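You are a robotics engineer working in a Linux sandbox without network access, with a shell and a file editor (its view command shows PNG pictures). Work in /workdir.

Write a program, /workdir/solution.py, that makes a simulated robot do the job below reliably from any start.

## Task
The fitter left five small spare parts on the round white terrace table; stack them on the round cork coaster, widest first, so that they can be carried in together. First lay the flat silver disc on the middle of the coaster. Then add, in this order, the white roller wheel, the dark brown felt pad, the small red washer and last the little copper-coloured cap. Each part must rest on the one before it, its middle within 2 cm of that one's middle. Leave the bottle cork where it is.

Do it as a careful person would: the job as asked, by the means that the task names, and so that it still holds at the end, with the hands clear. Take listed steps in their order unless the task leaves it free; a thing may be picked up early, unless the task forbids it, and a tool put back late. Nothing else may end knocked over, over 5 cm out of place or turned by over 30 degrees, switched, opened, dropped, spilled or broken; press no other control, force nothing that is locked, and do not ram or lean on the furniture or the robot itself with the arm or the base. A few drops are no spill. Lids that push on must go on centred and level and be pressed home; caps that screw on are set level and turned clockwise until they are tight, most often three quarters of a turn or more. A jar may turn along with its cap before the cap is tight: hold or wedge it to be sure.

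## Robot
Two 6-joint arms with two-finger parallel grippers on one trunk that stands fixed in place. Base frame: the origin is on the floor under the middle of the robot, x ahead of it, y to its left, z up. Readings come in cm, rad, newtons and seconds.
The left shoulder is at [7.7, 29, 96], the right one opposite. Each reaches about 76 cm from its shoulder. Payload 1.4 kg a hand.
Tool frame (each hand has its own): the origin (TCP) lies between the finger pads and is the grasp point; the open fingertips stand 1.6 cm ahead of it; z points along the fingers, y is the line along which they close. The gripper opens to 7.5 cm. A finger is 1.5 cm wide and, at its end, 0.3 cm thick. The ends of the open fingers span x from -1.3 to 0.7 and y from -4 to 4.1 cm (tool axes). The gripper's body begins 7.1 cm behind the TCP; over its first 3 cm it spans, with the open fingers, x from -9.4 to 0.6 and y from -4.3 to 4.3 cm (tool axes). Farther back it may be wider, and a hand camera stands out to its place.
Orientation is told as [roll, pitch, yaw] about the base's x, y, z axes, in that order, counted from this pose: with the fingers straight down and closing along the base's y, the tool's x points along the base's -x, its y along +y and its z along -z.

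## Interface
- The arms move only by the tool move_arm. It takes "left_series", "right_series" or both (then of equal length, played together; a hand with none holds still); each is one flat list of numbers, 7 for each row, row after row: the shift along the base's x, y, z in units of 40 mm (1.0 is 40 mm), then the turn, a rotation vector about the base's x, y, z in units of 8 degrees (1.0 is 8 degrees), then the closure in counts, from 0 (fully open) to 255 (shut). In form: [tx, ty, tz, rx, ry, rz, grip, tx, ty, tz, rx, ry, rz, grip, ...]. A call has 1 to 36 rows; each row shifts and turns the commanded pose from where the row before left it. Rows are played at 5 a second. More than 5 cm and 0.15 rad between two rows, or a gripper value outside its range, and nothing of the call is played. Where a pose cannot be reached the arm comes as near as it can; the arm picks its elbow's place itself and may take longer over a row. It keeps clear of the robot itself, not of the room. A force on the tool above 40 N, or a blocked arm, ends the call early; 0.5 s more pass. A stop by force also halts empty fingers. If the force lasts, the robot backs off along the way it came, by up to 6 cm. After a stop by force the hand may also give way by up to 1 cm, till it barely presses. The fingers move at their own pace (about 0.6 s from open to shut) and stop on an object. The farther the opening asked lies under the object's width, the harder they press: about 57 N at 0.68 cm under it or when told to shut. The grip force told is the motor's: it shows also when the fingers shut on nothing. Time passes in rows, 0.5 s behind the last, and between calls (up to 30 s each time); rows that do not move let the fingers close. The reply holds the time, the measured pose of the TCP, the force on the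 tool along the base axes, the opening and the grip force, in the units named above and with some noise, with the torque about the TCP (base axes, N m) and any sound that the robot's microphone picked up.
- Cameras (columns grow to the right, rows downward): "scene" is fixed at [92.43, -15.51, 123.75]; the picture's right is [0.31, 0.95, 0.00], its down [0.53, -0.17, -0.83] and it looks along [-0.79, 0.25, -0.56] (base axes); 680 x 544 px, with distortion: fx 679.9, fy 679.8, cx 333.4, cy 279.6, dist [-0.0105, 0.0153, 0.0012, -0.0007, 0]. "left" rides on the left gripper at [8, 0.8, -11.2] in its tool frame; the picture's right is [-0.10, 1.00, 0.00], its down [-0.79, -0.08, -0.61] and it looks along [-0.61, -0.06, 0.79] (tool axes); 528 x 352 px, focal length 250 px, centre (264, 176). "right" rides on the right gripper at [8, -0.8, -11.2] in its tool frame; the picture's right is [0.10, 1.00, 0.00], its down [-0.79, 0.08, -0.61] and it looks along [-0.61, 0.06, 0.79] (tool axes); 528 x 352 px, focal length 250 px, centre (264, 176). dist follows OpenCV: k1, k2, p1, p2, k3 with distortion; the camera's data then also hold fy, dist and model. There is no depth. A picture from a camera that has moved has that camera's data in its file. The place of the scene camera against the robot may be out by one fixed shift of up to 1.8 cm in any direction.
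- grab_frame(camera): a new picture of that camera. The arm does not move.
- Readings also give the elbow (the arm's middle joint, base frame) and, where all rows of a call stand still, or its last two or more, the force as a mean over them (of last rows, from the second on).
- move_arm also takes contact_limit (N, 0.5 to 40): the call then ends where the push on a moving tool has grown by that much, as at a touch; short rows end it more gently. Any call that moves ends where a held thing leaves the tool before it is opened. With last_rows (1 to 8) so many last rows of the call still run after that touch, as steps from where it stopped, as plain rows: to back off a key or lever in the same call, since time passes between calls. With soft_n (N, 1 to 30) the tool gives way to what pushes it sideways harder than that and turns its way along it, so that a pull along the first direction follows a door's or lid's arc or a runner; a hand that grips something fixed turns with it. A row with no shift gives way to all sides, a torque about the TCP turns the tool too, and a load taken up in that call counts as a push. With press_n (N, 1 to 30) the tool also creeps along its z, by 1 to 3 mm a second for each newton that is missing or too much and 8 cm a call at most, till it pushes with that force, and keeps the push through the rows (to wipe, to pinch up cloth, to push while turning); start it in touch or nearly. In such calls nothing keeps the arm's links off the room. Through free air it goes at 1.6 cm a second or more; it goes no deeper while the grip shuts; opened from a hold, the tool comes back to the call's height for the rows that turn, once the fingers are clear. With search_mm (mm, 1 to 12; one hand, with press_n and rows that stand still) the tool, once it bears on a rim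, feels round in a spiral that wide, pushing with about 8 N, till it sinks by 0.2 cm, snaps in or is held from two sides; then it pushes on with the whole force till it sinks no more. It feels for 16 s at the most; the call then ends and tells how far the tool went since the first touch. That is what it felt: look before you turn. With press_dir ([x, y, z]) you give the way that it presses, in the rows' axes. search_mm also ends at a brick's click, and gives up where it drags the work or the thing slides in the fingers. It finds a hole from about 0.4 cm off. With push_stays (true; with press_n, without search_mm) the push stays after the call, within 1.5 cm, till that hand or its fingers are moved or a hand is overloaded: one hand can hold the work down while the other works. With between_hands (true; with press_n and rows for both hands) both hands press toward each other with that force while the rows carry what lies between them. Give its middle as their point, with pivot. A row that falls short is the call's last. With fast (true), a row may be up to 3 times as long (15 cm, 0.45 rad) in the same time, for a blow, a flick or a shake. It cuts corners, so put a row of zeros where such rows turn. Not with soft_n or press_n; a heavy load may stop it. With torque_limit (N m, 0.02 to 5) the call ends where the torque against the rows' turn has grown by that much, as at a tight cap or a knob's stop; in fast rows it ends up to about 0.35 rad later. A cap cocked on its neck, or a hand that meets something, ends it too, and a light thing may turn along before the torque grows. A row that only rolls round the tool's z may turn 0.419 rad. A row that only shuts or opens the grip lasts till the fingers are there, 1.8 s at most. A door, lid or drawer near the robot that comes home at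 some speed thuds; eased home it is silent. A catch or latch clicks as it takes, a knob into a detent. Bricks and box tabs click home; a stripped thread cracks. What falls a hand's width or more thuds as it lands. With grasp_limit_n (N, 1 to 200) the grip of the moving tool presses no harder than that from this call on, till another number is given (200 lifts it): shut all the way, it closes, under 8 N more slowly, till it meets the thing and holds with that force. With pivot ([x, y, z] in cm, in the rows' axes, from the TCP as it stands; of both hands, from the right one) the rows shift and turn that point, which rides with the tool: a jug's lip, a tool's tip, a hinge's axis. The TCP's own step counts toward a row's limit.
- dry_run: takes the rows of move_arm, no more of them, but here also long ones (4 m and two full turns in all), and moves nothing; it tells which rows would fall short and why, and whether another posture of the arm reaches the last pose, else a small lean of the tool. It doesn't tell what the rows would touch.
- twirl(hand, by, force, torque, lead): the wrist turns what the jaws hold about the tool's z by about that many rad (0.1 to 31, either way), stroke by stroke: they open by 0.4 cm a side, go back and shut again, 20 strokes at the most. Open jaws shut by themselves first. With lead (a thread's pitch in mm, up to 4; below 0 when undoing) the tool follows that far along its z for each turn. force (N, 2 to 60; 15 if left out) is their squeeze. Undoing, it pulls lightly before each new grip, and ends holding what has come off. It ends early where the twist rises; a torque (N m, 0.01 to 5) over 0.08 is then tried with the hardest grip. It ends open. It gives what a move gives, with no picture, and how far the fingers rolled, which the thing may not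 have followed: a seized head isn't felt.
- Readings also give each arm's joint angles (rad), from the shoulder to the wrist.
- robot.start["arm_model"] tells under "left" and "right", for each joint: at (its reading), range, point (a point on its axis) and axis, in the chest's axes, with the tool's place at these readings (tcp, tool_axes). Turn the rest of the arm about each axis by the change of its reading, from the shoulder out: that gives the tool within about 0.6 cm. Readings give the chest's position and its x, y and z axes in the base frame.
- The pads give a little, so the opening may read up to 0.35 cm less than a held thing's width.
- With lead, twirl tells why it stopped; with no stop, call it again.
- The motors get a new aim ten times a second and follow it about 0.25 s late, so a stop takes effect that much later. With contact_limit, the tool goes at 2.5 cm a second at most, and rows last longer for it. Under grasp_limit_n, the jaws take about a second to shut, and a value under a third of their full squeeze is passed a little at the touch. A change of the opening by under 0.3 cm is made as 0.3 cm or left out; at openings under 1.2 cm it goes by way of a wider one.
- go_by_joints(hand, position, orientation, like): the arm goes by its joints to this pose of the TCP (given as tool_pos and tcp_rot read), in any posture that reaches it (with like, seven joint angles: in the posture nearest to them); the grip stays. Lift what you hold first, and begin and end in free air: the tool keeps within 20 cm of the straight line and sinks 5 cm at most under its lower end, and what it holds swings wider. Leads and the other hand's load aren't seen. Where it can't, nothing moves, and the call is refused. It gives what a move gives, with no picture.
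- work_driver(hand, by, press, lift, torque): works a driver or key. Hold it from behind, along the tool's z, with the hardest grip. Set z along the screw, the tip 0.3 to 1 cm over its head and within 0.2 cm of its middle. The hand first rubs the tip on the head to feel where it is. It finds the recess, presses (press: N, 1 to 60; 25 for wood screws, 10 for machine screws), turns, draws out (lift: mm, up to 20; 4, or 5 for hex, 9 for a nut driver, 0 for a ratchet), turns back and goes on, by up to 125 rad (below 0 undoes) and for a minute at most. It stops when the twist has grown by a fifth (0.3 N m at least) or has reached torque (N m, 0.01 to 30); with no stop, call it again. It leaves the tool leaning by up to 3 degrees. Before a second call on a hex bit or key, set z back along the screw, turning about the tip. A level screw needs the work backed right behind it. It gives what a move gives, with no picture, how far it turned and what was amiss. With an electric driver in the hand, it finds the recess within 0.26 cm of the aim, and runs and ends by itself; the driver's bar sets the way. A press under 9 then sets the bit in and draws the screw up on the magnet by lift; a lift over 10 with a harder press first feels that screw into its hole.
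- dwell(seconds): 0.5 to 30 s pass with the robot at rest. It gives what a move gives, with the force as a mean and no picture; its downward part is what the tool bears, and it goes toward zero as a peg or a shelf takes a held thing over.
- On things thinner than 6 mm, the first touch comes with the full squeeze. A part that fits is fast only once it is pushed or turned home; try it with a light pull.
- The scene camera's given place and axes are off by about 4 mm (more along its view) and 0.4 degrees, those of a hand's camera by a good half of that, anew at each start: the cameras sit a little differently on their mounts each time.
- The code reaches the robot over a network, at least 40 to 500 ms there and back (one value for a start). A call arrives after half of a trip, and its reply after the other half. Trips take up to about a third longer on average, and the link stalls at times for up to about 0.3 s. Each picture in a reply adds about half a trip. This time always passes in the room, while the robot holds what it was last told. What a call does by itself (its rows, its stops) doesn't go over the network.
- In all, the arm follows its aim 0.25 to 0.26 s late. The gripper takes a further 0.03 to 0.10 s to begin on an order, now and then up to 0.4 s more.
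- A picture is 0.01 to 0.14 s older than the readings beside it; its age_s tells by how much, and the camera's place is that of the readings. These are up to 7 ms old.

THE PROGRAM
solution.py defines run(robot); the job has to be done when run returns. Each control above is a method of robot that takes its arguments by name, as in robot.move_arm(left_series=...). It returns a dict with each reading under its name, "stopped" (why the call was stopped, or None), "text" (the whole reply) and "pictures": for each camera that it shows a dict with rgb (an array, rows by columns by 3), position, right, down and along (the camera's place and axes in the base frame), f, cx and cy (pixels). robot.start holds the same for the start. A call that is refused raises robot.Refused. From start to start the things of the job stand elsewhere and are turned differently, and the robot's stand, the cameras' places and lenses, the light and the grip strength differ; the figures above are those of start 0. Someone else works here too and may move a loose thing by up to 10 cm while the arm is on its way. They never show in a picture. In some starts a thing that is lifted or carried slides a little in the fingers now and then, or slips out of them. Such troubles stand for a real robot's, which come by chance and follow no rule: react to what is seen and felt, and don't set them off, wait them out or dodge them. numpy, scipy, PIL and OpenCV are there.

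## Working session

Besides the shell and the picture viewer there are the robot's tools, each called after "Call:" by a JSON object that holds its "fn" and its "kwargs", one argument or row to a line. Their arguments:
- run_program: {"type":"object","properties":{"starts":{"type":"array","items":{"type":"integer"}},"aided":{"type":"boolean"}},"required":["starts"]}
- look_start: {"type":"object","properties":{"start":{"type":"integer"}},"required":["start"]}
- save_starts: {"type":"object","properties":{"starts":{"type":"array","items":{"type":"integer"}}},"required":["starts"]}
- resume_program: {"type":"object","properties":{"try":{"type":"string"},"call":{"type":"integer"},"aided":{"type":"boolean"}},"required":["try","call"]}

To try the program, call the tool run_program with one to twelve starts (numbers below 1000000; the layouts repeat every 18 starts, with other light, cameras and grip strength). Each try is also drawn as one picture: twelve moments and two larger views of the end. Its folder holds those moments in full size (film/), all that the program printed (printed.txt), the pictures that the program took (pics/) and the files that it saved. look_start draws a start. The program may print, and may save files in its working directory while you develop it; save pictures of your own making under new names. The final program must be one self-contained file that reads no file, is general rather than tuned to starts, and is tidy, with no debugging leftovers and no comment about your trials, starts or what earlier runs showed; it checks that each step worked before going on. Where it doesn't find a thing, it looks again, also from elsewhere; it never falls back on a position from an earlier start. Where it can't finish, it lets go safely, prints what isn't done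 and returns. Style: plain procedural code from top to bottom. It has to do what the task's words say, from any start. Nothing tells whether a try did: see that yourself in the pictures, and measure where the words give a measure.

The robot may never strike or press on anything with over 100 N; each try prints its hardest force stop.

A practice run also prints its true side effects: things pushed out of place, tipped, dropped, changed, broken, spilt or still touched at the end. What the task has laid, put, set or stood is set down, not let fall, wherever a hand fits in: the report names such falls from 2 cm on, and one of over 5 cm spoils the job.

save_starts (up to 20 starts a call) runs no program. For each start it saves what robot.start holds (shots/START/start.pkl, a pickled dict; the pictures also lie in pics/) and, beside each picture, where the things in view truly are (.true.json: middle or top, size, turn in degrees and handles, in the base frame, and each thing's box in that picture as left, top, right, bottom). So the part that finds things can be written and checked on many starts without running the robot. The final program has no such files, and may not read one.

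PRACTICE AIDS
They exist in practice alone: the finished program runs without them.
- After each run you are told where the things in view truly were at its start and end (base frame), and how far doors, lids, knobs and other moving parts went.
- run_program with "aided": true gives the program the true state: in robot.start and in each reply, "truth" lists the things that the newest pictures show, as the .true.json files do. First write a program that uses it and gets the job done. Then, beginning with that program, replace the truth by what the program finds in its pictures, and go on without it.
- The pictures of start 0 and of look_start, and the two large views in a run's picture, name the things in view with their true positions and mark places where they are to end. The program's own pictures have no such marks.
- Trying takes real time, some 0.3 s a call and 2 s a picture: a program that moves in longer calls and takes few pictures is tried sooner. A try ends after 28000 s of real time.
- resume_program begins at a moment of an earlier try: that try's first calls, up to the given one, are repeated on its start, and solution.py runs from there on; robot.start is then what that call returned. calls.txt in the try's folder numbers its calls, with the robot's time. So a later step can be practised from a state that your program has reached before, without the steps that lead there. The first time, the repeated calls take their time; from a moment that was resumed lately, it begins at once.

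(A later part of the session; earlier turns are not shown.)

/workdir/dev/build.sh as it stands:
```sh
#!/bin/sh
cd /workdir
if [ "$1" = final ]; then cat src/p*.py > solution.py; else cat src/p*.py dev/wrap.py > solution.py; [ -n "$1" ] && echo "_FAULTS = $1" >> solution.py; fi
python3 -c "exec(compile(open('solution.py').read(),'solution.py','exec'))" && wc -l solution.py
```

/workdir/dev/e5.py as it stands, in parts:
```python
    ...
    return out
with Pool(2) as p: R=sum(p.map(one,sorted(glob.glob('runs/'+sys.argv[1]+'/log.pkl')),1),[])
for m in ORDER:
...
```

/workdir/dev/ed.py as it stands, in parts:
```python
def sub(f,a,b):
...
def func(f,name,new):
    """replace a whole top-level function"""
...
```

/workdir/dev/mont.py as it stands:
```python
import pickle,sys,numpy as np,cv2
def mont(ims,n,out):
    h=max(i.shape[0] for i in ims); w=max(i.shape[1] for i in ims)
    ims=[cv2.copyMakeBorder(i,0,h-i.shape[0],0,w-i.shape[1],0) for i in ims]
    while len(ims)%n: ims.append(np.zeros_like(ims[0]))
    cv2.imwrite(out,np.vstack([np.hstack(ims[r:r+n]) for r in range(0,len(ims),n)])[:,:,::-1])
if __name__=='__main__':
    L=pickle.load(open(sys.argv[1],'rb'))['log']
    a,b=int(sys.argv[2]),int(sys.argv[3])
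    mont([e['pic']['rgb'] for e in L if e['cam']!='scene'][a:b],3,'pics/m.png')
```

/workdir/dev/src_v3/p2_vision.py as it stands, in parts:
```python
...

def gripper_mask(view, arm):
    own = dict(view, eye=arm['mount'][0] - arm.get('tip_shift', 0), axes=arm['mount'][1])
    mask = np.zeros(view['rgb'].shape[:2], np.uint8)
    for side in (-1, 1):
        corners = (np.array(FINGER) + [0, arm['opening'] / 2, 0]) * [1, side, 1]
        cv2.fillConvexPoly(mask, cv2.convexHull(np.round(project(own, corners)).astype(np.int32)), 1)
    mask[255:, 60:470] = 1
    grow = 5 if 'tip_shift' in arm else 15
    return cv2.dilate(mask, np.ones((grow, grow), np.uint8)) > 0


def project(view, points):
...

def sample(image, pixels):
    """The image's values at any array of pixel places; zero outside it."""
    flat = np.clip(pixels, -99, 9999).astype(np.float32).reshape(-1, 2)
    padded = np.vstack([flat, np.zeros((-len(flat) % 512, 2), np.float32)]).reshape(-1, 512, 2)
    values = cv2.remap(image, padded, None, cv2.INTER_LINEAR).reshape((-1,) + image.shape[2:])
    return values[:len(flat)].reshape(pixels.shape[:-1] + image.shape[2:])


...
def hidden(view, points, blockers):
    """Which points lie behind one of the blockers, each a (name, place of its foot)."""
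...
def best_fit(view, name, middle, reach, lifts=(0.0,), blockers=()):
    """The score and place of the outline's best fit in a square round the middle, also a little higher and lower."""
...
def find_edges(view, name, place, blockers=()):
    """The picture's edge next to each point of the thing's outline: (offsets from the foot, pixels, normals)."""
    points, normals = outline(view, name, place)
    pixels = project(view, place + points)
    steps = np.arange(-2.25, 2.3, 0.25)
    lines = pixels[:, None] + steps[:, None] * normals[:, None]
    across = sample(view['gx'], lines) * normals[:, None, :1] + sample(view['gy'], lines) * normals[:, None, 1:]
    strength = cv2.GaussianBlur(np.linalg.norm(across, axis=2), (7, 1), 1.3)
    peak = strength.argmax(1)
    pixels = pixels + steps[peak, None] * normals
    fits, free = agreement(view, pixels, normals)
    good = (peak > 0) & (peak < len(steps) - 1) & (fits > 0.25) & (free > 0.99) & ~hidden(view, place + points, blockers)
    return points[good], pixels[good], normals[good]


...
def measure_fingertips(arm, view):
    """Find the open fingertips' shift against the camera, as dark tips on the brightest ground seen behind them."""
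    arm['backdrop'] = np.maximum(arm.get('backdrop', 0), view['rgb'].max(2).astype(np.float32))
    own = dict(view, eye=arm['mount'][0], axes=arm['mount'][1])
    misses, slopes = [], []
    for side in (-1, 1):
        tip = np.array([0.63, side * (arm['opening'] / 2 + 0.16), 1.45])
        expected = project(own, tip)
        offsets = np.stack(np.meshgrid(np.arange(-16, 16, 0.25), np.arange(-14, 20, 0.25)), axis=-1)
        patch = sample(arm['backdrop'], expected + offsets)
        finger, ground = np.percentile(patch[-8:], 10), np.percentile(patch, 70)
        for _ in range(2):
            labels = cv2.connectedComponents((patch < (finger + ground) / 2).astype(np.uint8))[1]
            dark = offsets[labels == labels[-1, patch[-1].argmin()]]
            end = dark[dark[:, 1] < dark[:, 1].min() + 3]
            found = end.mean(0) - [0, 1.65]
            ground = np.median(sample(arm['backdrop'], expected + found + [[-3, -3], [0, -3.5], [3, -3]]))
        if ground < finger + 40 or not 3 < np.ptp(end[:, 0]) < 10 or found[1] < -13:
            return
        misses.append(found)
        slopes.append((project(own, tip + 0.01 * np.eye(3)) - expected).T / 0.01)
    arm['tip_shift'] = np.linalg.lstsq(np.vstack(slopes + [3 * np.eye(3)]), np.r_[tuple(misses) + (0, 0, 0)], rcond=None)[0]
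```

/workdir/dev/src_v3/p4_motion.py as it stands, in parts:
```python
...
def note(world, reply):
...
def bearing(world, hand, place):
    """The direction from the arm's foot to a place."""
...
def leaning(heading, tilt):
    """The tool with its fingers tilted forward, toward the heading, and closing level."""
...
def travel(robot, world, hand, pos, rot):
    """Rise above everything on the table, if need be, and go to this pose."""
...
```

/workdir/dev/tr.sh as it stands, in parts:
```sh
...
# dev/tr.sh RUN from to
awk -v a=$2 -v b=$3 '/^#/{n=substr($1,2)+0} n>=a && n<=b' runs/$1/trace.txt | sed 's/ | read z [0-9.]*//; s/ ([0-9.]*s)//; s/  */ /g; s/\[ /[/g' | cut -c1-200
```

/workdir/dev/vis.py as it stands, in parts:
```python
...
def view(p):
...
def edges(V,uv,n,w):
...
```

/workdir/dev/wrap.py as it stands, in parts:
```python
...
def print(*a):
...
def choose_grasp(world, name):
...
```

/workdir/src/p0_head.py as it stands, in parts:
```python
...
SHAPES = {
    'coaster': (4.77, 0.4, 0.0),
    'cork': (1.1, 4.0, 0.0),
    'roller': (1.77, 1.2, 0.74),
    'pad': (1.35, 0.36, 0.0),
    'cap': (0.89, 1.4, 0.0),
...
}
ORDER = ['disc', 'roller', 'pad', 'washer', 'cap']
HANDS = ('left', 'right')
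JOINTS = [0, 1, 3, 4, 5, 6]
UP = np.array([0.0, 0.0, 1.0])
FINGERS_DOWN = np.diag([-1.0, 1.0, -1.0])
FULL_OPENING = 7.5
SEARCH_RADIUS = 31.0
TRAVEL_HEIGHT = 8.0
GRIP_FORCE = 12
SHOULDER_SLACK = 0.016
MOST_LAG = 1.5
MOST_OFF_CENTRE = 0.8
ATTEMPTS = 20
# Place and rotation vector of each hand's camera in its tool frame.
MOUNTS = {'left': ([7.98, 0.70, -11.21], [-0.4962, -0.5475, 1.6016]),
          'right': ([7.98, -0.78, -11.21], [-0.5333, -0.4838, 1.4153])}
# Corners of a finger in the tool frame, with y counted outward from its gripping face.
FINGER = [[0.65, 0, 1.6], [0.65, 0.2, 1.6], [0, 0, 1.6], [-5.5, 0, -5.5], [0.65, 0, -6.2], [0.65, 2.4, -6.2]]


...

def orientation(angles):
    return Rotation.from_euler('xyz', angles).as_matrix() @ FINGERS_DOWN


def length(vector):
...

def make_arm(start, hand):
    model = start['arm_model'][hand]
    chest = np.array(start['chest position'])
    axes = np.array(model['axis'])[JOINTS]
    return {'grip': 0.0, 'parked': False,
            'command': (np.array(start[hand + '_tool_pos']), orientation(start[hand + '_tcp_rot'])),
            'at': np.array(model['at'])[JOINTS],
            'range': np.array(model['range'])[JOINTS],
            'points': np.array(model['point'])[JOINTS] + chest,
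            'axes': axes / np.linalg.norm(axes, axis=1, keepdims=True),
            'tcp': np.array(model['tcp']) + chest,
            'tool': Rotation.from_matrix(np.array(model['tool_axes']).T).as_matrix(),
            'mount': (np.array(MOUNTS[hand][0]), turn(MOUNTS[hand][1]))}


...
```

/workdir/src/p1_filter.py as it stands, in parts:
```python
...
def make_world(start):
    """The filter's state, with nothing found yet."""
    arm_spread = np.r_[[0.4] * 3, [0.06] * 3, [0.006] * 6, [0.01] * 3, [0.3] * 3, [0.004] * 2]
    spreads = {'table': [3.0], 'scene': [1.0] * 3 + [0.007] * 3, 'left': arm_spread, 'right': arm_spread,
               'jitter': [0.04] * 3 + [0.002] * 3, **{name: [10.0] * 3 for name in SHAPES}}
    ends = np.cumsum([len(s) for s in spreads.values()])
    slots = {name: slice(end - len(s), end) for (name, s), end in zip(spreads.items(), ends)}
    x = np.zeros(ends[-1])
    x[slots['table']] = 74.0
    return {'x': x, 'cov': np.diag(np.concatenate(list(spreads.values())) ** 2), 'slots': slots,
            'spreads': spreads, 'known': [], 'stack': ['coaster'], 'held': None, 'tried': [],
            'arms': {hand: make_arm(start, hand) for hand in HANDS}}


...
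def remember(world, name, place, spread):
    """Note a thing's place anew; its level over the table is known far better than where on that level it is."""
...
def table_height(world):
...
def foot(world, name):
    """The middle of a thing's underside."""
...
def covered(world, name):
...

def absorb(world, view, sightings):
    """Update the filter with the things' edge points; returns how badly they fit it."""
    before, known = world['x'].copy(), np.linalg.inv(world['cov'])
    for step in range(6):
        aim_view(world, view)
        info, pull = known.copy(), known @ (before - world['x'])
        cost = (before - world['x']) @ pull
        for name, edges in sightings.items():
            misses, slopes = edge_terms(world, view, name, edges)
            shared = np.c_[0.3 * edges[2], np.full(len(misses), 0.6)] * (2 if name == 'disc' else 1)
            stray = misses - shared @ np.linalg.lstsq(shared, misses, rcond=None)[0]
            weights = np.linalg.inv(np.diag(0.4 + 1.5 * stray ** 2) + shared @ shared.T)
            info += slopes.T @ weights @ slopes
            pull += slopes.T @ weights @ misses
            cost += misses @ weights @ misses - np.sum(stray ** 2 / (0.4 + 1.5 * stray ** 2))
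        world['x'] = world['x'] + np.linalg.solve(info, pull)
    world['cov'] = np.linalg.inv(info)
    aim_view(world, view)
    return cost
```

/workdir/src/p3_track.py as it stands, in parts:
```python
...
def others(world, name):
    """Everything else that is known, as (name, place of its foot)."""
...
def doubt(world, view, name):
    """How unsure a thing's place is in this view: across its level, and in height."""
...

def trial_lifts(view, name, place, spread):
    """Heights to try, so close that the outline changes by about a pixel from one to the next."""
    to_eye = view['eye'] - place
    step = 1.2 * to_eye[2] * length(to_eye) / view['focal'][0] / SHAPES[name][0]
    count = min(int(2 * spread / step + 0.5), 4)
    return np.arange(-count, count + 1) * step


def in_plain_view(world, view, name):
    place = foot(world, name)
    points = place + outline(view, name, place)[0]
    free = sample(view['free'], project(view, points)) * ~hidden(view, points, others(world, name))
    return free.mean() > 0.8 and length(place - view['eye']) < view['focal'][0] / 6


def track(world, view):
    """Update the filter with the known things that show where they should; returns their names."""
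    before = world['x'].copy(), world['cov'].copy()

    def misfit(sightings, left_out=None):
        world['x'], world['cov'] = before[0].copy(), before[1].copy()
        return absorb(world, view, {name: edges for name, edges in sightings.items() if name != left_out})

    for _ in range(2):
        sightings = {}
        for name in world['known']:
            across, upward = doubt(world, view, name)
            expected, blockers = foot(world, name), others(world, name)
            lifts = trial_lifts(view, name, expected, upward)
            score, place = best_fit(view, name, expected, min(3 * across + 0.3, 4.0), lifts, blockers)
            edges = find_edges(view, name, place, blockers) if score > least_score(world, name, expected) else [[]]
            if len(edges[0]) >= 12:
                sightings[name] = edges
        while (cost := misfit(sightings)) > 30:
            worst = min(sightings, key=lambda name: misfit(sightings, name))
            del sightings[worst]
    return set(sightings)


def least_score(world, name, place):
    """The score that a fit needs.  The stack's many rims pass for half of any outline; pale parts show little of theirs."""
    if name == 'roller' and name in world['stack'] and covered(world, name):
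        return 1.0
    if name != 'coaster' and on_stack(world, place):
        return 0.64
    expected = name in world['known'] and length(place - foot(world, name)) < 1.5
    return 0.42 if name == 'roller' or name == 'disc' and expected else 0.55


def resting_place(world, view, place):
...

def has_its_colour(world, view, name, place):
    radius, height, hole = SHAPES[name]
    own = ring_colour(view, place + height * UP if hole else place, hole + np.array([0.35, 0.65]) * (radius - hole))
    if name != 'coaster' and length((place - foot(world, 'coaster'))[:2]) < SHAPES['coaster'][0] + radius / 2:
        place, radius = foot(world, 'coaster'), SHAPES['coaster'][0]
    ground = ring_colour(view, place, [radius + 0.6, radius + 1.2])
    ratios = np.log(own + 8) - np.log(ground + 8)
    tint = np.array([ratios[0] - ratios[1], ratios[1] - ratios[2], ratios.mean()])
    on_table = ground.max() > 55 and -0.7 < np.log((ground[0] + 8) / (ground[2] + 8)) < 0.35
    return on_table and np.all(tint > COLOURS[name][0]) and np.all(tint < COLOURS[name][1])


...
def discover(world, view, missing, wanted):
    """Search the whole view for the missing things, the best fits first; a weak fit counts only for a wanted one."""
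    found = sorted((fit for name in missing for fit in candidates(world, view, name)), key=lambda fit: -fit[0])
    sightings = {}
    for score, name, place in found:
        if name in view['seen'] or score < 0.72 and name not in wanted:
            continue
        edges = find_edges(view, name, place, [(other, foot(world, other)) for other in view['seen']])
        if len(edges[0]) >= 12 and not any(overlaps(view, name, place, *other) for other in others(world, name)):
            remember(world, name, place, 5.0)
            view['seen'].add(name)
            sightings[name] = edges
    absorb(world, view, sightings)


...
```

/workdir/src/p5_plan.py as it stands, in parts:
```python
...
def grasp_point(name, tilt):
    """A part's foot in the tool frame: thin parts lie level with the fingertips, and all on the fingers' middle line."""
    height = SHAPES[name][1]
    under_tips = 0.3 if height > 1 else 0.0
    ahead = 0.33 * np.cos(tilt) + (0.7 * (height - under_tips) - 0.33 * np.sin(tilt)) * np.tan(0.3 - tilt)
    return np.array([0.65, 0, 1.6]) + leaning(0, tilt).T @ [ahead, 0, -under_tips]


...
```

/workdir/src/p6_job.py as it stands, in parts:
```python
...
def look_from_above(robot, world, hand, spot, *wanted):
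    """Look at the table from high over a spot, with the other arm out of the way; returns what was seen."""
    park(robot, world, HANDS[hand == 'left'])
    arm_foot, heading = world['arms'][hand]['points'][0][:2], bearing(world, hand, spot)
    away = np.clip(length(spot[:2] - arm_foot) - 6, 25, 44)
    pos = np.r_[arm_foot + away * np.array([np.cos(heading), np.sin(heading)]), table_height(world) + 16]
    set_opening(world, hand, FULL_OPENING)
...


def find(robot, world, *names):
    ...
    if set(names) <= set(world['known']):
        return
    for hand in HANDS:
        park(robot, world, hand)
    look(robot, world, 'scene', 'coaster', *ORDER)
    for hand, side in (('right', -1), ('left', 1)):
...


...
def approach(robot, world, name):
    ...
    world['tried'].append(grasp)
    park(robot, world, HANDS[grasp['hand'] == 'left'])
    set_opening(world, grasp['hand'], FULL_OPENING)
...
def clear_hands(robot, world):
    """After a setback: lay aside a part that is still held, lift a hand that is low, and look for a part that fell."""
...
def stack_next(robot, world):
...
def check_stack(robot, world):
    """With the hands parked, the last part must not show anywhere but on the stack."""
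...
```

```bash
cd /workdir && grep -B14 -A8 "missed the washer" runs/013_start132/trace.txt | sed 's/ | read z [0-9.]*//; s/ ([0-9.]*s)//; s/  */ /g' | cut -c1-190; echo; grep -B3 -A8 "pad has moved" runs/013_start138/trace.txt | sed 's/ | read z [0-9.]*//; s/ ([0-9.]*s)//; s/  */ /g' | cut -c1-190;  grep -B2 -A4 "disc is not" runs/013_start132/trace.txt | sed 's/ | read z [0-9.]*//; s/ ([0-9.]*s)//; s/  */ /g' | cut -c1-190
```

```text
#109 look left z 73.52 coaster 0.98 cap 0.91 washer 0.96 disc 0.95 pad 0.96 | h 2.92 roll 0.3 miss [-0.25 -0.1 -2.93]
#110 180s l cmd [-0.2 0.1 -1.57] got [-0.43 0.24 -1.63] tip [30.16 1.35] h 1.33 roll 0.3 tilt -0.5 w 3.60 F [-2. 3. 1.] g 0 miss [ 0.28 0.07 -1.33]
#111 182s l cmd [ 0.23 -0.15 -0.74] got [ 0.24 -0.19 -0.73] tip [30.4 1.16] h 0.60 roll -0.0 tilt -0.2 w 3.60 F [-3. 3. 1.] g 0 miss [-0.03 0.02 -0.6 ]
#112 look left z 73.52 coaster 0.99 cap 0.61 washer 0.87 disc 0.97 pad 0.96 | h 0.55 roll -0.1 miss [-0. 0.04 -0.55]
#113 184s l cmd [ 0.02 0.03 -0.35] got [ 0.24 -0.35 -0.22] tip [30.64 0.79] h 0.30 roll -0.0 tilt 0.7 w 3.60 F [ 0. -0. 2.] g 0 miss [-0.46 0.08 -0.31]
#114 186s l cmd [-0.22 0.38 0.14] got [-0.25 0.36 -0.13] tip [30.37 1.17] h 0.19 roll -0.0 tilt 0.0 w 3.60 F [ 1. -1. -0.] g 0 miss [ 0. 0.04 -0.19]
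#115 look left z 73.52 coaster 0.97 washer 0.85 disc 0.98 pad 0.88 | h 0.17 roll -0.0 miss [ 0.02 0.03 -0.17]
#116 188s l cmd [ 0.03 0.01 -0.28] got [-0.01 0.06 -0.07] tip [30.36 1.24] h 0.10 roll -0.0 tilt 0.0 w 3.60 F [-0. -1. 1.] g 0 miss [ 0.06 0. -0.1 ]
#117 189s l cmd [ 0.04 -0.05 -0.2 ] got [ 0.04 -0.09 -0.03] tip [30.41 1.14] h 0.06 roll -0.0 tilt 0.2 w 3.60 F [-0. 0. 2.] g 0 miss [-0.04 0.03 -0.07]
#118 191s l cmd [ 0.16 -0.28 0.44] got [-0.04 0. 0.03] tip [30.36 1.15] h 0.10 roll -0.0 tilt 0.0 w 3.60 F [-3. 3. -0.] g 0 miss [-0. 0.06 -0.1 ]
#119 look left z 73.52 coaster 0.97 washer 0.80 disc 0.97 pad 0.91 | h 0.06 roll 0.0 miss [-0.01 0.03 -0.07]
#120 194s l cmd [0. 0. 0.] got [ 0.27 -0.2 0.3 ] tip [30.67 0.96] h 0.35 roll 0.2 tilt 0.5 w 0.10 F [-2. 1. 1.] g 0 miss [-0.35 -0.06 -0.36]
#121 196s l cmd [0. 0. 0.] got [-0.02 0. -0.01] tip [30.65 0.96] h 0.34 roll 0.2 tilt 0.4 w 3.00 F [-2. 3. 1.] g 0 miss [-0.33 -0.04 -0.35]
#122 198s l cmd [ 0.21 -0.24 3.6 ] got [-0.22 0.21 2.43] tip [30.41 1.16] h 2.77 roll 0.2 tilt -0.1 w 3.00 F [ 0. 0. -2.] g 0 miss [-0.02 0.01 -2.77]
Setback: the fingers missed the washer
#123 200s l cmd [-0.18 0.28 -0.88] got [ 0.02 -0.03 0.09] tip [30.43 1.13] h 2.86 roll 0.3 tilt -0.2 w 3.00 F [-2. 2. 0.] g 0 miss [-0.06 0. -2.86]
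#124 202s l cmd [ 0.18 -0.21 3.6 ] got [0. 0.01 2.68] tip [30.42 1.12] h 5.53 roll 0.3 tilt -0.2 w 3.00 F [ 0. 0. -2.] g 0 miss [-0.06 0.01 -5.53]
== washer: left tilt 0 swing 30 at [30.67 0.87 73.51] level -0.01 tip_shift [-0.12 -0.23 -0.31]
#125 205s l cmd [0.11 0.28 0.47] got [0.12 0.01 0.81] tip [30.31 0.75] h 6.32 roll 0.2 tilt 0.1 w 7.50 F [ 3. -4. -1.] g 0 miss [-0.11 0.21 -6.33]
#126 look left z 73.50 coaster 0.96 washer 0.87 disc 0.94 pad 0.97 | h 6.23 roll 0.4 miss [-0.07 0.15 -6.24]
#127 209s l cmd [-0.01 0.18 -4.06] got [ 0.39 -0.04 -3.17] tip [30.72 0.76] h 3.06 roll -0.4 tilt 1.5 w 3.90 F [ 1. -2. 1.] g 0 miss [-0.49 0.11 -3.08]
#128 look left z 73.49 coaster 0.95 washer 0.83 disc 0.95 pad 0.94 | h 3.08 roll -0.2 miss [-0.52 0.03 -3.1 ]
#129 211s l cmd [-0.45 0.15 -1.65] got [-0.64 0.39 -1.7 ] tip [30.08 1.26] h 1.43 roll 0.4 tilt -0.4 w 3.60 F [-2. 2. 1.] g 0 miss [ 0.27 -0.18 -1.44]

#70 look left z 73.61 coaster 0.92 pad 0.97 cap 0.81 washer 0.93 disc 0.86 roller 0.72 | h 6.41 roll -0.1 miss [ 0.37 -0.38 -6.42]
#71 112s l cmd [ 0.14 -0.57 -4.22] got [ 0.53 -0.87 -4.03] tip [35.82 11.45] h 2.38 roll -0.1 tilt 15.5 w 4.82 F [-4. 3. 2.] g 0 miss [-0.51 0.05 -2.39]
#72 look left z 73.62 coaster 0.86 pad 0.57 washer 0.90 -roller 0.63 | h 2.38 roll 0.1 miss [10.75 -3.34 -2.02]
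Setback: the pad has moved
#73 114s l cmd [ 0.35 -0.02 0.25] got [-0.01 0.01 -0.05] tip [35.85 11.5 ] h 2.34 roll 0.0 tilt 15.4 w 4.54 F [-2. 1. 0.] g 0
#74 116s l cmd [ 0.25 -0.15 3.54] got [ 0.03 -0.02 2.86] tip [35.9 11.47] h 5.19 roll 0.1 tilt 15.5 w 4.54 F [-0. 0. -2.] g 0
== pad: left tilt 15 swing 0 at [43.5 2.8 73.98] level 0.36 tip_shift [ 0.22 -0.44 -0.4 ]
#75 119s l cmd [ 7.31 -8.55 1.33] got [ 7.61 -8.63 2.2 ] tip [43.57 2.88] h 7.21 roll 0.0 tilt 16.2 w 7.49 F [-1. 3. -0.] g 0 miss [-0.34 -0.11 -6.86]
#76 look left z 73.62 coaster 0.96 -pad 0.25 cork 0.92 cap 0.87 washer 0.83 disc 0.95 roller 0.87 | h 7.19 roll 0.2 miss [-0.46 -0.07 -6.84]
Setback: the pad is not where it was
#77 124s l cmd [-17.92 38.92 17.09] got [-17.88 38.66 16.75] tip [25.68 40.52] h 24.37 roll -0.1 tilt 8.1 w 7.49 F [-2. -4. -2.] g 0
#78 look scene z 73.63 coaster 0.99 cork 0.89 cap 0.89 washer 0.88 disc 0.95 roller 0.90 pad 0.98
#10 29s l cmd [ 0.04 0.04 -4.23] got [ 0.45 -0.08 -4. ] tip [41.73 23.75] h 2.42 roll -0.3 tilt 0.4 w 6.40 F [-1. 0. 2.] g 0 miss [-0.43 0.07 -2.42]
#11 look left z 73.56 coaster 0.98 -disc 0.20 | h 2.40 roll -0.4 miss [-0.45 0.05 -2.4 ]
Setback: the disc is not where it was
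#12 32s l cmd [ 0.12 -0.17 0.46] got [ 0.04 -0.04 0.03] tip [41.81 23.71] h 2.43 roll -0.5 tilt 0.5 w 6.40 F [ 2. -1. 1.] g 0 miss [-0.5 0.09 -2.43]
#13 34s l cmd [ 0.29 -0.05 3.57] got [-0.04 -0.03 2.78] tip [41.76 23.67] h 5.21 roll -0.5 tilt 0.2 w 6.40 F [ 0. -0. -2.] g 0 miss [-0.46 0.15 -5.21]
#14 38s l cmd [-16.46 17.77 19.75] got [-16.09 17.7 20.15] tip [26.03 40.76] h 25.16 roll 0.4 tilt 9.0 w 6.40 F [-0. 0. -3.] g 0
#15 look scene z 73.56 coaster 0.99 pad 0.99 cork 0.92 cap 0.90 roller 0.86 washer 0.84 disc 0.93
```

```bash
cd /workdir && python3 - <<'E'
import glob,re,numpy as np
for f in sorted(glob.glob('runs/0[01]*/trace.txt')):
    P={}
    for l in open(f):
        if l.startswith('FAULT'): P.pop(l.split()[2],None); P[l.split()[2]+'x']=1
        m=re.match(r'== (\w+): (\w+) tilt (\d+) swing (-?\d+) at \[(.*?)\]',l)
        if m and m[1]+'x' not in P:
            p=np.array(m[5].split(),float)
            if m[1] in P and np.linalg.norm((p-P[m[1]])[:2])>2.5 and p[2]<74.3: print(f[5:17],m[1],P[m[1]][:2],p[:2],'%.1f'%np.linalg.norm((p-P[m[1]])[:2]),m[2],m[3],m[4])
            P[m[1]]=p
E
cat > dev/e6.py <<'E'
from lib import *
s=pickle.load(open('shots/15/start.pkl','rb')); w=make_world(s); note(w,s); w['x'][0]=73.7
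remember(w,'coaster',np.array([50.6,-6.3,73.7]),.1)
for x in (18,22,26,60,64,66,68,70,72):
    o=[]
    for y in (-40,-30,-20,-10,0,10,20):
        remember(w,'cap',np.array([x,y,73.7]),.1)
        try: g=choose_grasp(w,'cap'); o.append('%s%2.0f/%3.0f'%(g['hand'][0],np.degrees(g['tilt']),np.degrees(g['swing'])))
        except Setback: o.append('   -   ')
    print(x,*o)
E
python3 dev/e6.py
```

```text
009_start100 disc [48.45 16.91] [48.98 10.31] 6.6 left 15 -15
009_start103 disc [38.18 24.92] [46.46 26.7 ] 8.5 left 0 0
009_start105 disc [49.65  9.03] [57.88  3.35] 10.0 left 30 0
010_start106 pad [26.78 24.86] [24.27 19.87] 5.6 left 0 0
010_start109 roller [ 34.37 -30.23] [ 40.26 -32.77] 6.4 right 0 0
010_start112 disc [40.46 16.48] [48.65 13.4 ] 8.7 left 6 0
010_start112 washer [41.37  0.55] [35.85 -0.49] 5.6 right 6 -30
010_start112 pad [41.7   0.51] [38.35  2.65] 4.0 left 9 15
010_start112 roller [ 40.19 -14.1 ] [42.82 -0.69] 13.7 left 12 -15
010_start112 disc [48.65 13.4 ] [43.41 -2.17] 16.4 right 9 0
010_start112 disc [42.99 -0.73] [45.63 -3.11] 3.6 right 9 -30
010_start116 disc [43.43 10.83] [42.56 17.14] 6.4 left 15 0
010_start116 disc [42.56 17.14] [ 43.52 -19.11] 36.3 right 6 0
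010_start116 disc [ 43.78 -18.8 ] [43.74 -1.42] 17.4 right 9 0
010_start116 disc [43.74 -1.42] [44.28 -7.  ] 5.6 right 9 0
010_start116 disc [42.79 -6.37] [42.48 17.51] 23.9 left 15 0
011_start125 disc [44.21 13.76] [46.3   8.23] 5.9 left 15 0
012_start23/ disc [46.7  14.76] [53.89 13.  ] 7.4 left 18 0
012_start25/ disc [44.48 10.4 ] [53.79  7.11] 9.9 left 21 0
013_start132 disc [41.82 23.84] [33.51 28.45] 9.5 left 0 0
013_start133 pad [34.39  7.03] [35.85  0.94] 6.3 right 6 0
013_start134 disc [43.31 11.03] [49.66  5.82] 8.2 left 15 0
013_start138 pad [35.7  11.58] [43.5  2.8] 11.7 left 15 0
013_start138 pad [43.5  2.8] [32.87 19.11] 19.5 left 15 0
18 r15/  0 r 9/  0 r15/  0 r15/  0 r15/  0 r15/  0 r15/  0
22 r15/  0 r15/  0 r15/  0 r15/  0 r15/  0 r15/  0 r18/  0
26 r15/  0 r15/  0 r15/  0 r15/  0 r15/  0 r15/  0 r21/  0
60 r24/  0 r21/  0 r24/  0 r30/  0 r36/  0 l30/  0 l30/  0
64 r33/  0 r30/  0 r33/  0 r36/  0 r42/  0 l36/  0 l33/  0
66 r36/  0 r33/  0 r36/  0 r39/  0 r45/  0 l39/  0 l36/  0
68 r39/  0 r36/  0 r39/  0 r42/  0 l51/  0 l42/  0 l39/  0
70 r42/  0 r42/  0 r42/  0 r45/  0    -    l45/  0 l42/  0
72 r45/  0 r45/  0 r45/  0 r51/  0    -    l51/  0 l45/  0
```

```bash
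cd /workdir && cp -r src dev/src_v4 && python3 - <<'E'
import sys; sys.path.insert(0,'dev')
from ed import *
f='src/p3_track.py'
func(f,'least_score','''
def least_score(world, name, place):
    """The score that a fit needs.  The stack's many rims pass for half of any outline; pale parts have faint ones."""
    if name == 'roller' and name in world['stack'] and covered(world, name):
        return 1.0
    if name in ORDER[1:] and place[2] > table_height(world) + 0.2:
        return 0.64
    expected = name in world['known'] and length(place - foot(world, name)) < 1.5
    return 0.42 if name == 'roller' or (name == 'disc' and expected) else 0.55
''')
sub(f,"1.2 * to_eye[2] *","1.2 * max(to_eye[2], 1.0) *")
sub(f,"while (cost := misfit(sightings)) > 30:","while misfit(sightings) > MOST_MISFIT:")
f='src/p2_vision.py'
sub(f,"(-len(flat) % 512, 2), np.float32)]).reshape(-1, 512, 2)","(-len(flat) % 2048, 2), np.float32)]).reshape(-1, 2048, 2)")
f='src/p6_job.py'
func(f,'run','''
def withdraw(robot, world):
    """Leave the table with both hands empty."""
    for _ in range(3):
        try:
            clear_hands(robot, world)
            park(robot, world, *HANDS)
            return
        except (Setback, robot.Refused) as setback:
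            print('Setback:', setback)
    print('The hands could not be taken clear of the table.')


def run(robot):
    world = make_world(robot.start)
    note(world, robot.start)
    for _ in range(ATTEMPTS):
        try:
            clear_hands(robot, world)
            while len(world['stack']) <= len(ORDER):
                stack_next(robot, world)
            check_stack(robot, world)
            break
        except (Setback, robot.Refused) as setback:
            print('Setback:', setback)
    withdraw(robot, world)
    undone = ORDER[len(world['stack']) - 1:]
    print('Not stacked: ' + ', '.join(undone) if undone else 'All five parts are stacked on the coaster.')
''')
s=open(f).read()
s=s.replace('''    for hand in HANDS:
        park(robot, world, hand)
''','''    park(robot, world, *HANDS)
''').replace("HANDS[hand == 'left']","OTHER_HAND[hand]").replace("HANDS[grasp['hand'] == 'left']","OTHER_HAND[grasp['hand']]")
open(f,'w').write(s)
func('src/p4_motion.py','park','''
def park(robot, world, *hands):
    """Take these hands up and to their own sides, out of the way and out of the scene camera's sight of the table."""
    for hand in hands:
        arm = world['arms'][hand]
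        if not arm['parked']:
            pos = arm['points'][0] * [1, 1, 0] + [20, 11 if hand == 'left' else -11, 100]
            travel(robot, world, hand, pos, leaning(bearing(world, hand, pos), 0.15))
            arm['parked'] = True
''')
f='src/p0_head.py'
sub(f,'''ORDER = ['disc', 'roller', 'pad', 'washer', 'cap']
HANDS = ('left', 'right')
JOINTS = [0, 1, 3, 4, 5, 6]
UP = np.array([0.0, 0.0, 1.0])
FINGERS_DOWN = np.diag([-1.0, 1.0, -1.0])
FULL_OPENING = 7.5
SEARCH_RADIUS = 31.0
TRAVEL_HEIGHT = 8.0
GRIP_FORCE = 12
SHOULDER_SLACK = 0.016
MOST_LAG = 1.5
MOST_OFF_CENTRE = 0.8
ATTEMPTS = 20
''','''ORDER = ['disc', 'roller', 'pad', 'washer', 'cap']

USUAL_TABLE_HEIGHT = 74.0  # a first guess, which the pictures correct
SEARCH_RADIUS = 31.0       # round the coaster
TRAVEL_HEIGHT = 8.0        # of an empty hand over the table
GRIP_FORCE = 12            # N
MOST_MISFIT = 30           # chi square beyond which a picture's worst sighting is left out
MOST_LAG = 1.5             # a tool that stays this far over its command rests on something
MOST_OFF_CENTRE = 0.8      # a part that lies farther off the one under it is laid again
ATTEMPTS = 20

HANDS = ('left', 'right')
OTHER_HAND = {'left': 'right', 'right': 'left'}
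JOINTS = [0, 1, 3, 4, 5, 6]  # the readings that belong to moving joints
UP = np.array([0.0, 0.0, 1.0])
FINGERS_DOWN = np.diag([-1.0, 1.0, -1.0])
FULL_OPENING = 7.5
SHOULDER_SLACK = 0.016       # the turn of its command that the shoulder's friction swallows
''')
sub('src/p1_filter.py',"= 74.0","= USUAL_TABLE_HEIGHT")
E
dev/build.sh final; awk 'length>120 {print FILENAME":"FNR": "$0}' src/*.py; python3 -m pyflakes solution.py 2>&1 | head; python3 -m pycodestyle --max-line-length=120 solution.py 2>&1 | head -3
```

```text
1089 solution.py
src/p2_vision.py:159:     good = (peak > 0) & (peak < len(steps) - 1) & (fits > 0.25) & (free > 0.99) & ~hidden(view, place + points, blockers)
src/p2_vision.py:193:     arm['tip_shift'] = np.linalg.lstsq(np.vstack(slopes + [3 * np.eye(3)]), np.r_[tuple(misses) + (0, 0, 0)], rcond=None)[0]
src/p3_track.py:108:         if np.abs(project(view, middle) - view['centre']).max() > 400 or length(middle - view['eye']) > view['focal'][0] / 5:
src/p5_plan.py:18:     """A part's foot in the tool frame: thin parts lie level with the fingertips, and all on the fingers' middle line."""
src/p5_plan.py:27:     finger = np.array([[0.5, 0.1, 1.3], [0, 0.1, 1.3], [-1.3, 0.2, -0.3], [0.5, 0.6, -0.3], [-2.8, 0.4, -2.3], [0.5, 1.1, -2.3]])
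src/p5_plan.py:47:     """Grasps with their costs: the more upright, the clearer of other things and the less like one that failed, the better."""
src/p6_job.py:84:     """Come down on the aim in ever shorter steps, with a look at every second, and no lower than the aim is good for."""
python3.13: No module named pyflakes
python3.13: No module named pycodestyle
```

```bash
cd /workdir && python3 - <<'E'
import sys; sys.path.insert(0,'dev')
from ed import *
f='src/p0_head.py'
sub(f,'''FINGER = [[0.65, 0, 1.6], [0.65, 0.2, 1.6], [0, 0, 1.6], [-5.5, 0, -5.5], [0.65, 0, -6.2], [0.65, 2.4, -6.2]]
''','''FINGERTIP = [0.65, 0, 1.6]
FINGER = [FINGERTIP, [0.65, 0.2, 1.6], [0, 0, 1.6], [-5.5, 0, -5.5], [0.65, 0, -6.2], [0.65, 2.4, -6.2]]
# Balls (x, y, z, radius) that stand for a finger's lower end and for the hand's camera.
FINGER_BALLS = [[0.5, 0.1, 1.3, 0.3], [0.0, 0.1, 1.3, 0.3], [-1.3, 0.2, -0.3, 0.3],
                [0.5, 0.6, -0.3, 0.3], [-2.8, 0.4, -2.3, 0.3], [0.5, 1.1, -2.3, 0.3]]
CAMERA_BALL = [8.6, 0.0, -12.0, 2.3]
''')
sub(f,'''def make_arm(start, hand):
''','''def make_arm(start, hand):
    """An arm's geometry in the base frame, and what it was last told."""
''')
sub(f,'''def orientation(angles):
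''','''def orientation(angles):
    """The tool's axes for a roll, pitch and yaw."""
''')
f='src/p1_filter.py'
sub(f,'''    """The filter's state, with nothing found yet."""
''','''    """All that the program knows, with nothing found yet.

    The filter's state x holds the table's height, the scene camera's error, each arm's errors (see
    error_map), a jitter that is new in every picture, and each thing's place over the table.
    """
''')
sub(f,'''    """Update the filter with the things' edge points; returns how badly they fit it."""
''','''    """Update the filter with the things' edge points; returns how badly they fit it.

    One thing's points share a small shift and a swelling by blur; a point that strays from the rest counts less.
    """
''')
sub(f,"    for step in range(6):\n","    for _ in range(6):\n")
f='src/p2_vision.py'
sub(f,'''    good = (peak > 0) & (peak < len(steps) - 1) & (fits > 0.25) & (free > 0.99) & ~hidden(view, place + points, blockers)
''','''    good = (peak > 0) & (peak < len(steps) - 1) & (fits > 0.25) & (free > 0.99)
    good &= ~hidden(view, place + points, blockers)
''')
sub(f,'''    misses, slopes = [], []
    for side in (-1, 1):
        tip''','''    misses, slopes = [np.zeros(3)], [3 * np.eye(3)]
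    for side in (-1, 1):
        tip''')
sub(f,"np.linalg.lstsq(np.vstack(slopes + [3 * np.eye(3)]), np.r_[tuple(misses) + (0, 0, 0)], rcond=None)[0]","np.linalg.lstsq(np.vstack(slopes), np.concatenate(misses), rcond=None)[0]")
sub(f,'''def gripper_mask(view, arm):
''','''def gripper_mask(view, arm):
    """The pixels of a hand's picture that show its own fingers and body."""
''')
f='src/p3_track.py'
sub(f,'''        if np.abs(project(view, middle) - view['centre']).max() > 400 or length(middle - view['eye']) > view['focal'][0] / 5:
''','''        if np.abs(project(view, middle) - view['centre']).max() > 400 or pixels_per_cm(view, middle) < 5:
''')
sub(f,"length(place - view['eye']) < view['focal'][0] / 6","pixels_per_cm(view, place) > 6")
func(f,'trial_lifts','''
def trial_lifts(view, name, place, spread):
    """Heights to try, so close that the outline changes by about a pixel from one to the next."""
    step = 1.2 * max(view['eye'][2] - place[2], 1.0) / pixels_per_cm(view, place) / SHAPES[name][0]
    count = min(int(2 * spread / step + 0.5), 4)
    return np.arange(-count, count + 1) * step
''')
sub('src/p2_vision.py','''def sample(image''','''def pixels_per_cm(view, place):
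    return view['focal'][0] / length(place - view['eye'])


def sample(image''')
sub(f,'''def has_its_colour(world, view, name, place):
''','''def has_its_colour(world, view, name, place):
    """Whether a fit has the thing's colour, judged against the white table round it."""
''')
func(f,'track','''
def sight(world, view, name):
    """The edge points of a known thing near where it should be, or None if it does not show there."""
    across, upward = doubt(world, view, name)
    expected, blockers = foot(world, name), others(world, name)
    lifts = trial_lifts(view, name, expected, upward)
    score, place = best_fit(view, name, expected, min(3 * across + 0.3, 4.0), lifts, blockers)
    return find_edges(view, name, place, blockers) if score > least_score(world, name, expected) else None


def track(world, view):
    """Update the filter with the known things that show where they should; returns their names."""
    prior = world['x'], world['cov']
    for _ in range(2):
        sightings = {name: sight(world, view, name) for name in world['known']}
        sightings = {name: edges for name, edges in sightings.items() if edges}
        while absorb(world, view, prior, sightings) > MOST_MISFIT:
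            fewer = [{name: edges for name, edges in sightings.items() if name != left_out} for left_out in sightings]
            sightings = min(fewer, key=lambda rest: absorb(world, view, prior, rest))
    return set(sightings)
''')
sub(f,"if len(edges[0]) >= 12 and not any(","if edges and not any(")
sub(f,"    absorb(world, view, sightings)\n","    absorb(world, view, (world['x'], world['cov']), sightings)\n")
sub('src/p2_vision.py','''    """The picture's edge next to each point of the thing's outline: (offsets from the foot, pixels, normals)."""''','''    """The picture's edges along a thing's outline as (offsets from the foot, pixels, normals); None if too few."""''')
sub('src/p2_vision.py',"    return points[good], pixels[good], normals[good]\n","    return (points[good], pixels[good], normals[good]) if good.sum() >= 12 else None\n")
f='src/p1_filter.py'
sub(f,"def absorb(world, view, sightings):","def absorb(world, view, prior, sightings):")
sub(f,"Update the filter with the things' edge points;","Set the filter to a prior state updated with the things' edge points;")
sub(f,'''    before, known = world['x'].copy(), np.linalg.inv(world['cov'])
''','''    before, known = prior[0], np.linalg.inv(prior[1])
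    world['x'] = before
''')
f='src/p5_plan.py'
sub(f,'''"""A part's foot in the tool frame: thin parts lie level with the fingertips, and all on the fingers' middle line."""''','''"""A part's foot in the tool frame: on the fingers' middle line, and for a thin part level with their tips."""''')
sub(f,"np.array([0.65, 0, 1.6]) + leaning","FINGERTIP + leaning")
sub(f,'''    finger = np.array([[0.5, 0.1, 1.3], [0, 0.1, 1.3], [-1.3, 0.2, -0.3], [0.5, 0.6, -0.3], [-2.8, 0.4, -2.3], [0.5, 1.1, -2.3]])
    finger[:, 1] += opening / 2
    points = pos + np.vstack([finger, finger * [1, -1, 1], [8.6, 0, -12]]) @ rot.T
    radii = np.r_[[0.3] * 12, 2.3]
''','''    finger = np.array(FINGER_BALLS) + [0, opening / 2, 0, 0]
    balls = np.vstack([finger, finger * [1, -1, 1, 1], CAMERA_BALL])
    points, radii = pos + balls[:, :3] @ rot.T, balls[:, 3]
''')
sub(f,'''"""Grasps with their costs: the more upright, the clearer of other things and the less like one that failed, the better."""''','''"""Grasps with their costs.  A good one is upright, clear of other things and unlike one that failed."""''')
sub('src/p6_job.py','''"""Come down on the aim in ever shorter steps, with a look at every second, and no lower than the aim is good for."""''','''"""Come down on the aim in ever shorter steps, looking after every second one, and stay up while beside it."""''')
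E
dev/build.sh final; awk 'length>120 {print FILENAME":"FNR": "$0}' src/*.py
cat > dev/replay.py <<'E'
# replay logged replies through the present source; report the first call that differs
from lib import *
from multiprocessing import Pool
import io,contextlib
class End(BaseException): pass
class Fake:
    class Refused(Exception): pass
    def __init__(s,D): s.start=D['start']; s.L=[x for x in D['log'] if x[0] not in('view','world')]; s.n=0; s.worst=0
    def __getattr__(s,name):
        def call(**k):
            if s.n>=len(s.L): raise End('extra call')
            n,a,r=s.L[s.n]; s.n+=1
            if n!=name or set(a)!=set(k): raise End('other call')
            for key in k:
                if key.endswith('series'):
                    if len(k[key])!=len(a[key]): raise End('other length')
                    s.worst=max(s.worst,np.abs(np.subtract(k[key],a[key])).max())
            return r
        return call
def one(f):
    cv2.setNumThreads(1); R=Fake(pickle.load(open(f,'rb'))); msg='same'
    try:
        with contextlib.redirect_stdout(io.StringIO()): run(R)
    except End as e: msg=e
    print(f,msg,R.n,len(R.L),'%.4f'%R.worst,flush=True)
with Pool(2) as p: p.map(one,sorted(glob.glob('runs/'+sys.argv[1]+'/log.pkl')),1)
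E
time OMP_NUM_THREADS=1 python3 dev/replay.py '013*'
python3 - <<'E'
import ast,re
s=open('/workdir/solution.py').read(); t=ast.parse(s)
for n in t.body:
    for name in ([n.name] if isinstance(n,(ast.FunctionDef,ast.ClassDef)) else [x.id for x in getattr(n,'targets',[])]):
        if len(re.findall(r'\b%s\b'%name,s))<2: print('unused',name)
    if isinstance(n,ast.FunctionDef):
        st={x.id for x in ast.walk(n) if isinstance(x,ast.Name) and isinstance(x.ctx,ast.Store)}|{a.arg for a in n.args.args}
        ld={x.id for x in ast.walk(n) if isinstance(x,ast.Name) and isinstance(x.ctx,ast.Load)}
        if st-ld-{'_'}: print(n.name,st-ld-{'_'})
E
```

```text
1106 solution.py
runs/013_start131/log.pkl same 143 143 0.0000
runs/013_start132/log.pkl same 183 183 0.0000
runs/013_start133/log.pkl same 156 156 0.0000
runs/013_start134/log.pkl same 157 157 0.0000
runs/013_start135/log.pkl same 145 145 0.0000
runs/013_start136/log.pkl same 153 153 0.0000
runs/013_start137/log.pkl same 148 148 0.0000
runs/013_start138/log.pkl other length 75 162 0.0000
runs/013_start139/log.pkl same 140 140 0.0000
runs/013_start140/log.pkl same 148 148 0.0000
runs/013_start142/log.pkl same 142 142 0.0000
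runs/013_start141/log.pkl same 152 152 0.0000
real	1m30.323s
user	2m51.832s
sys	0m4.423s
```

```bash
cd /workdir && dev/build.sh 0.5
```

```text
1235 solution.py
```

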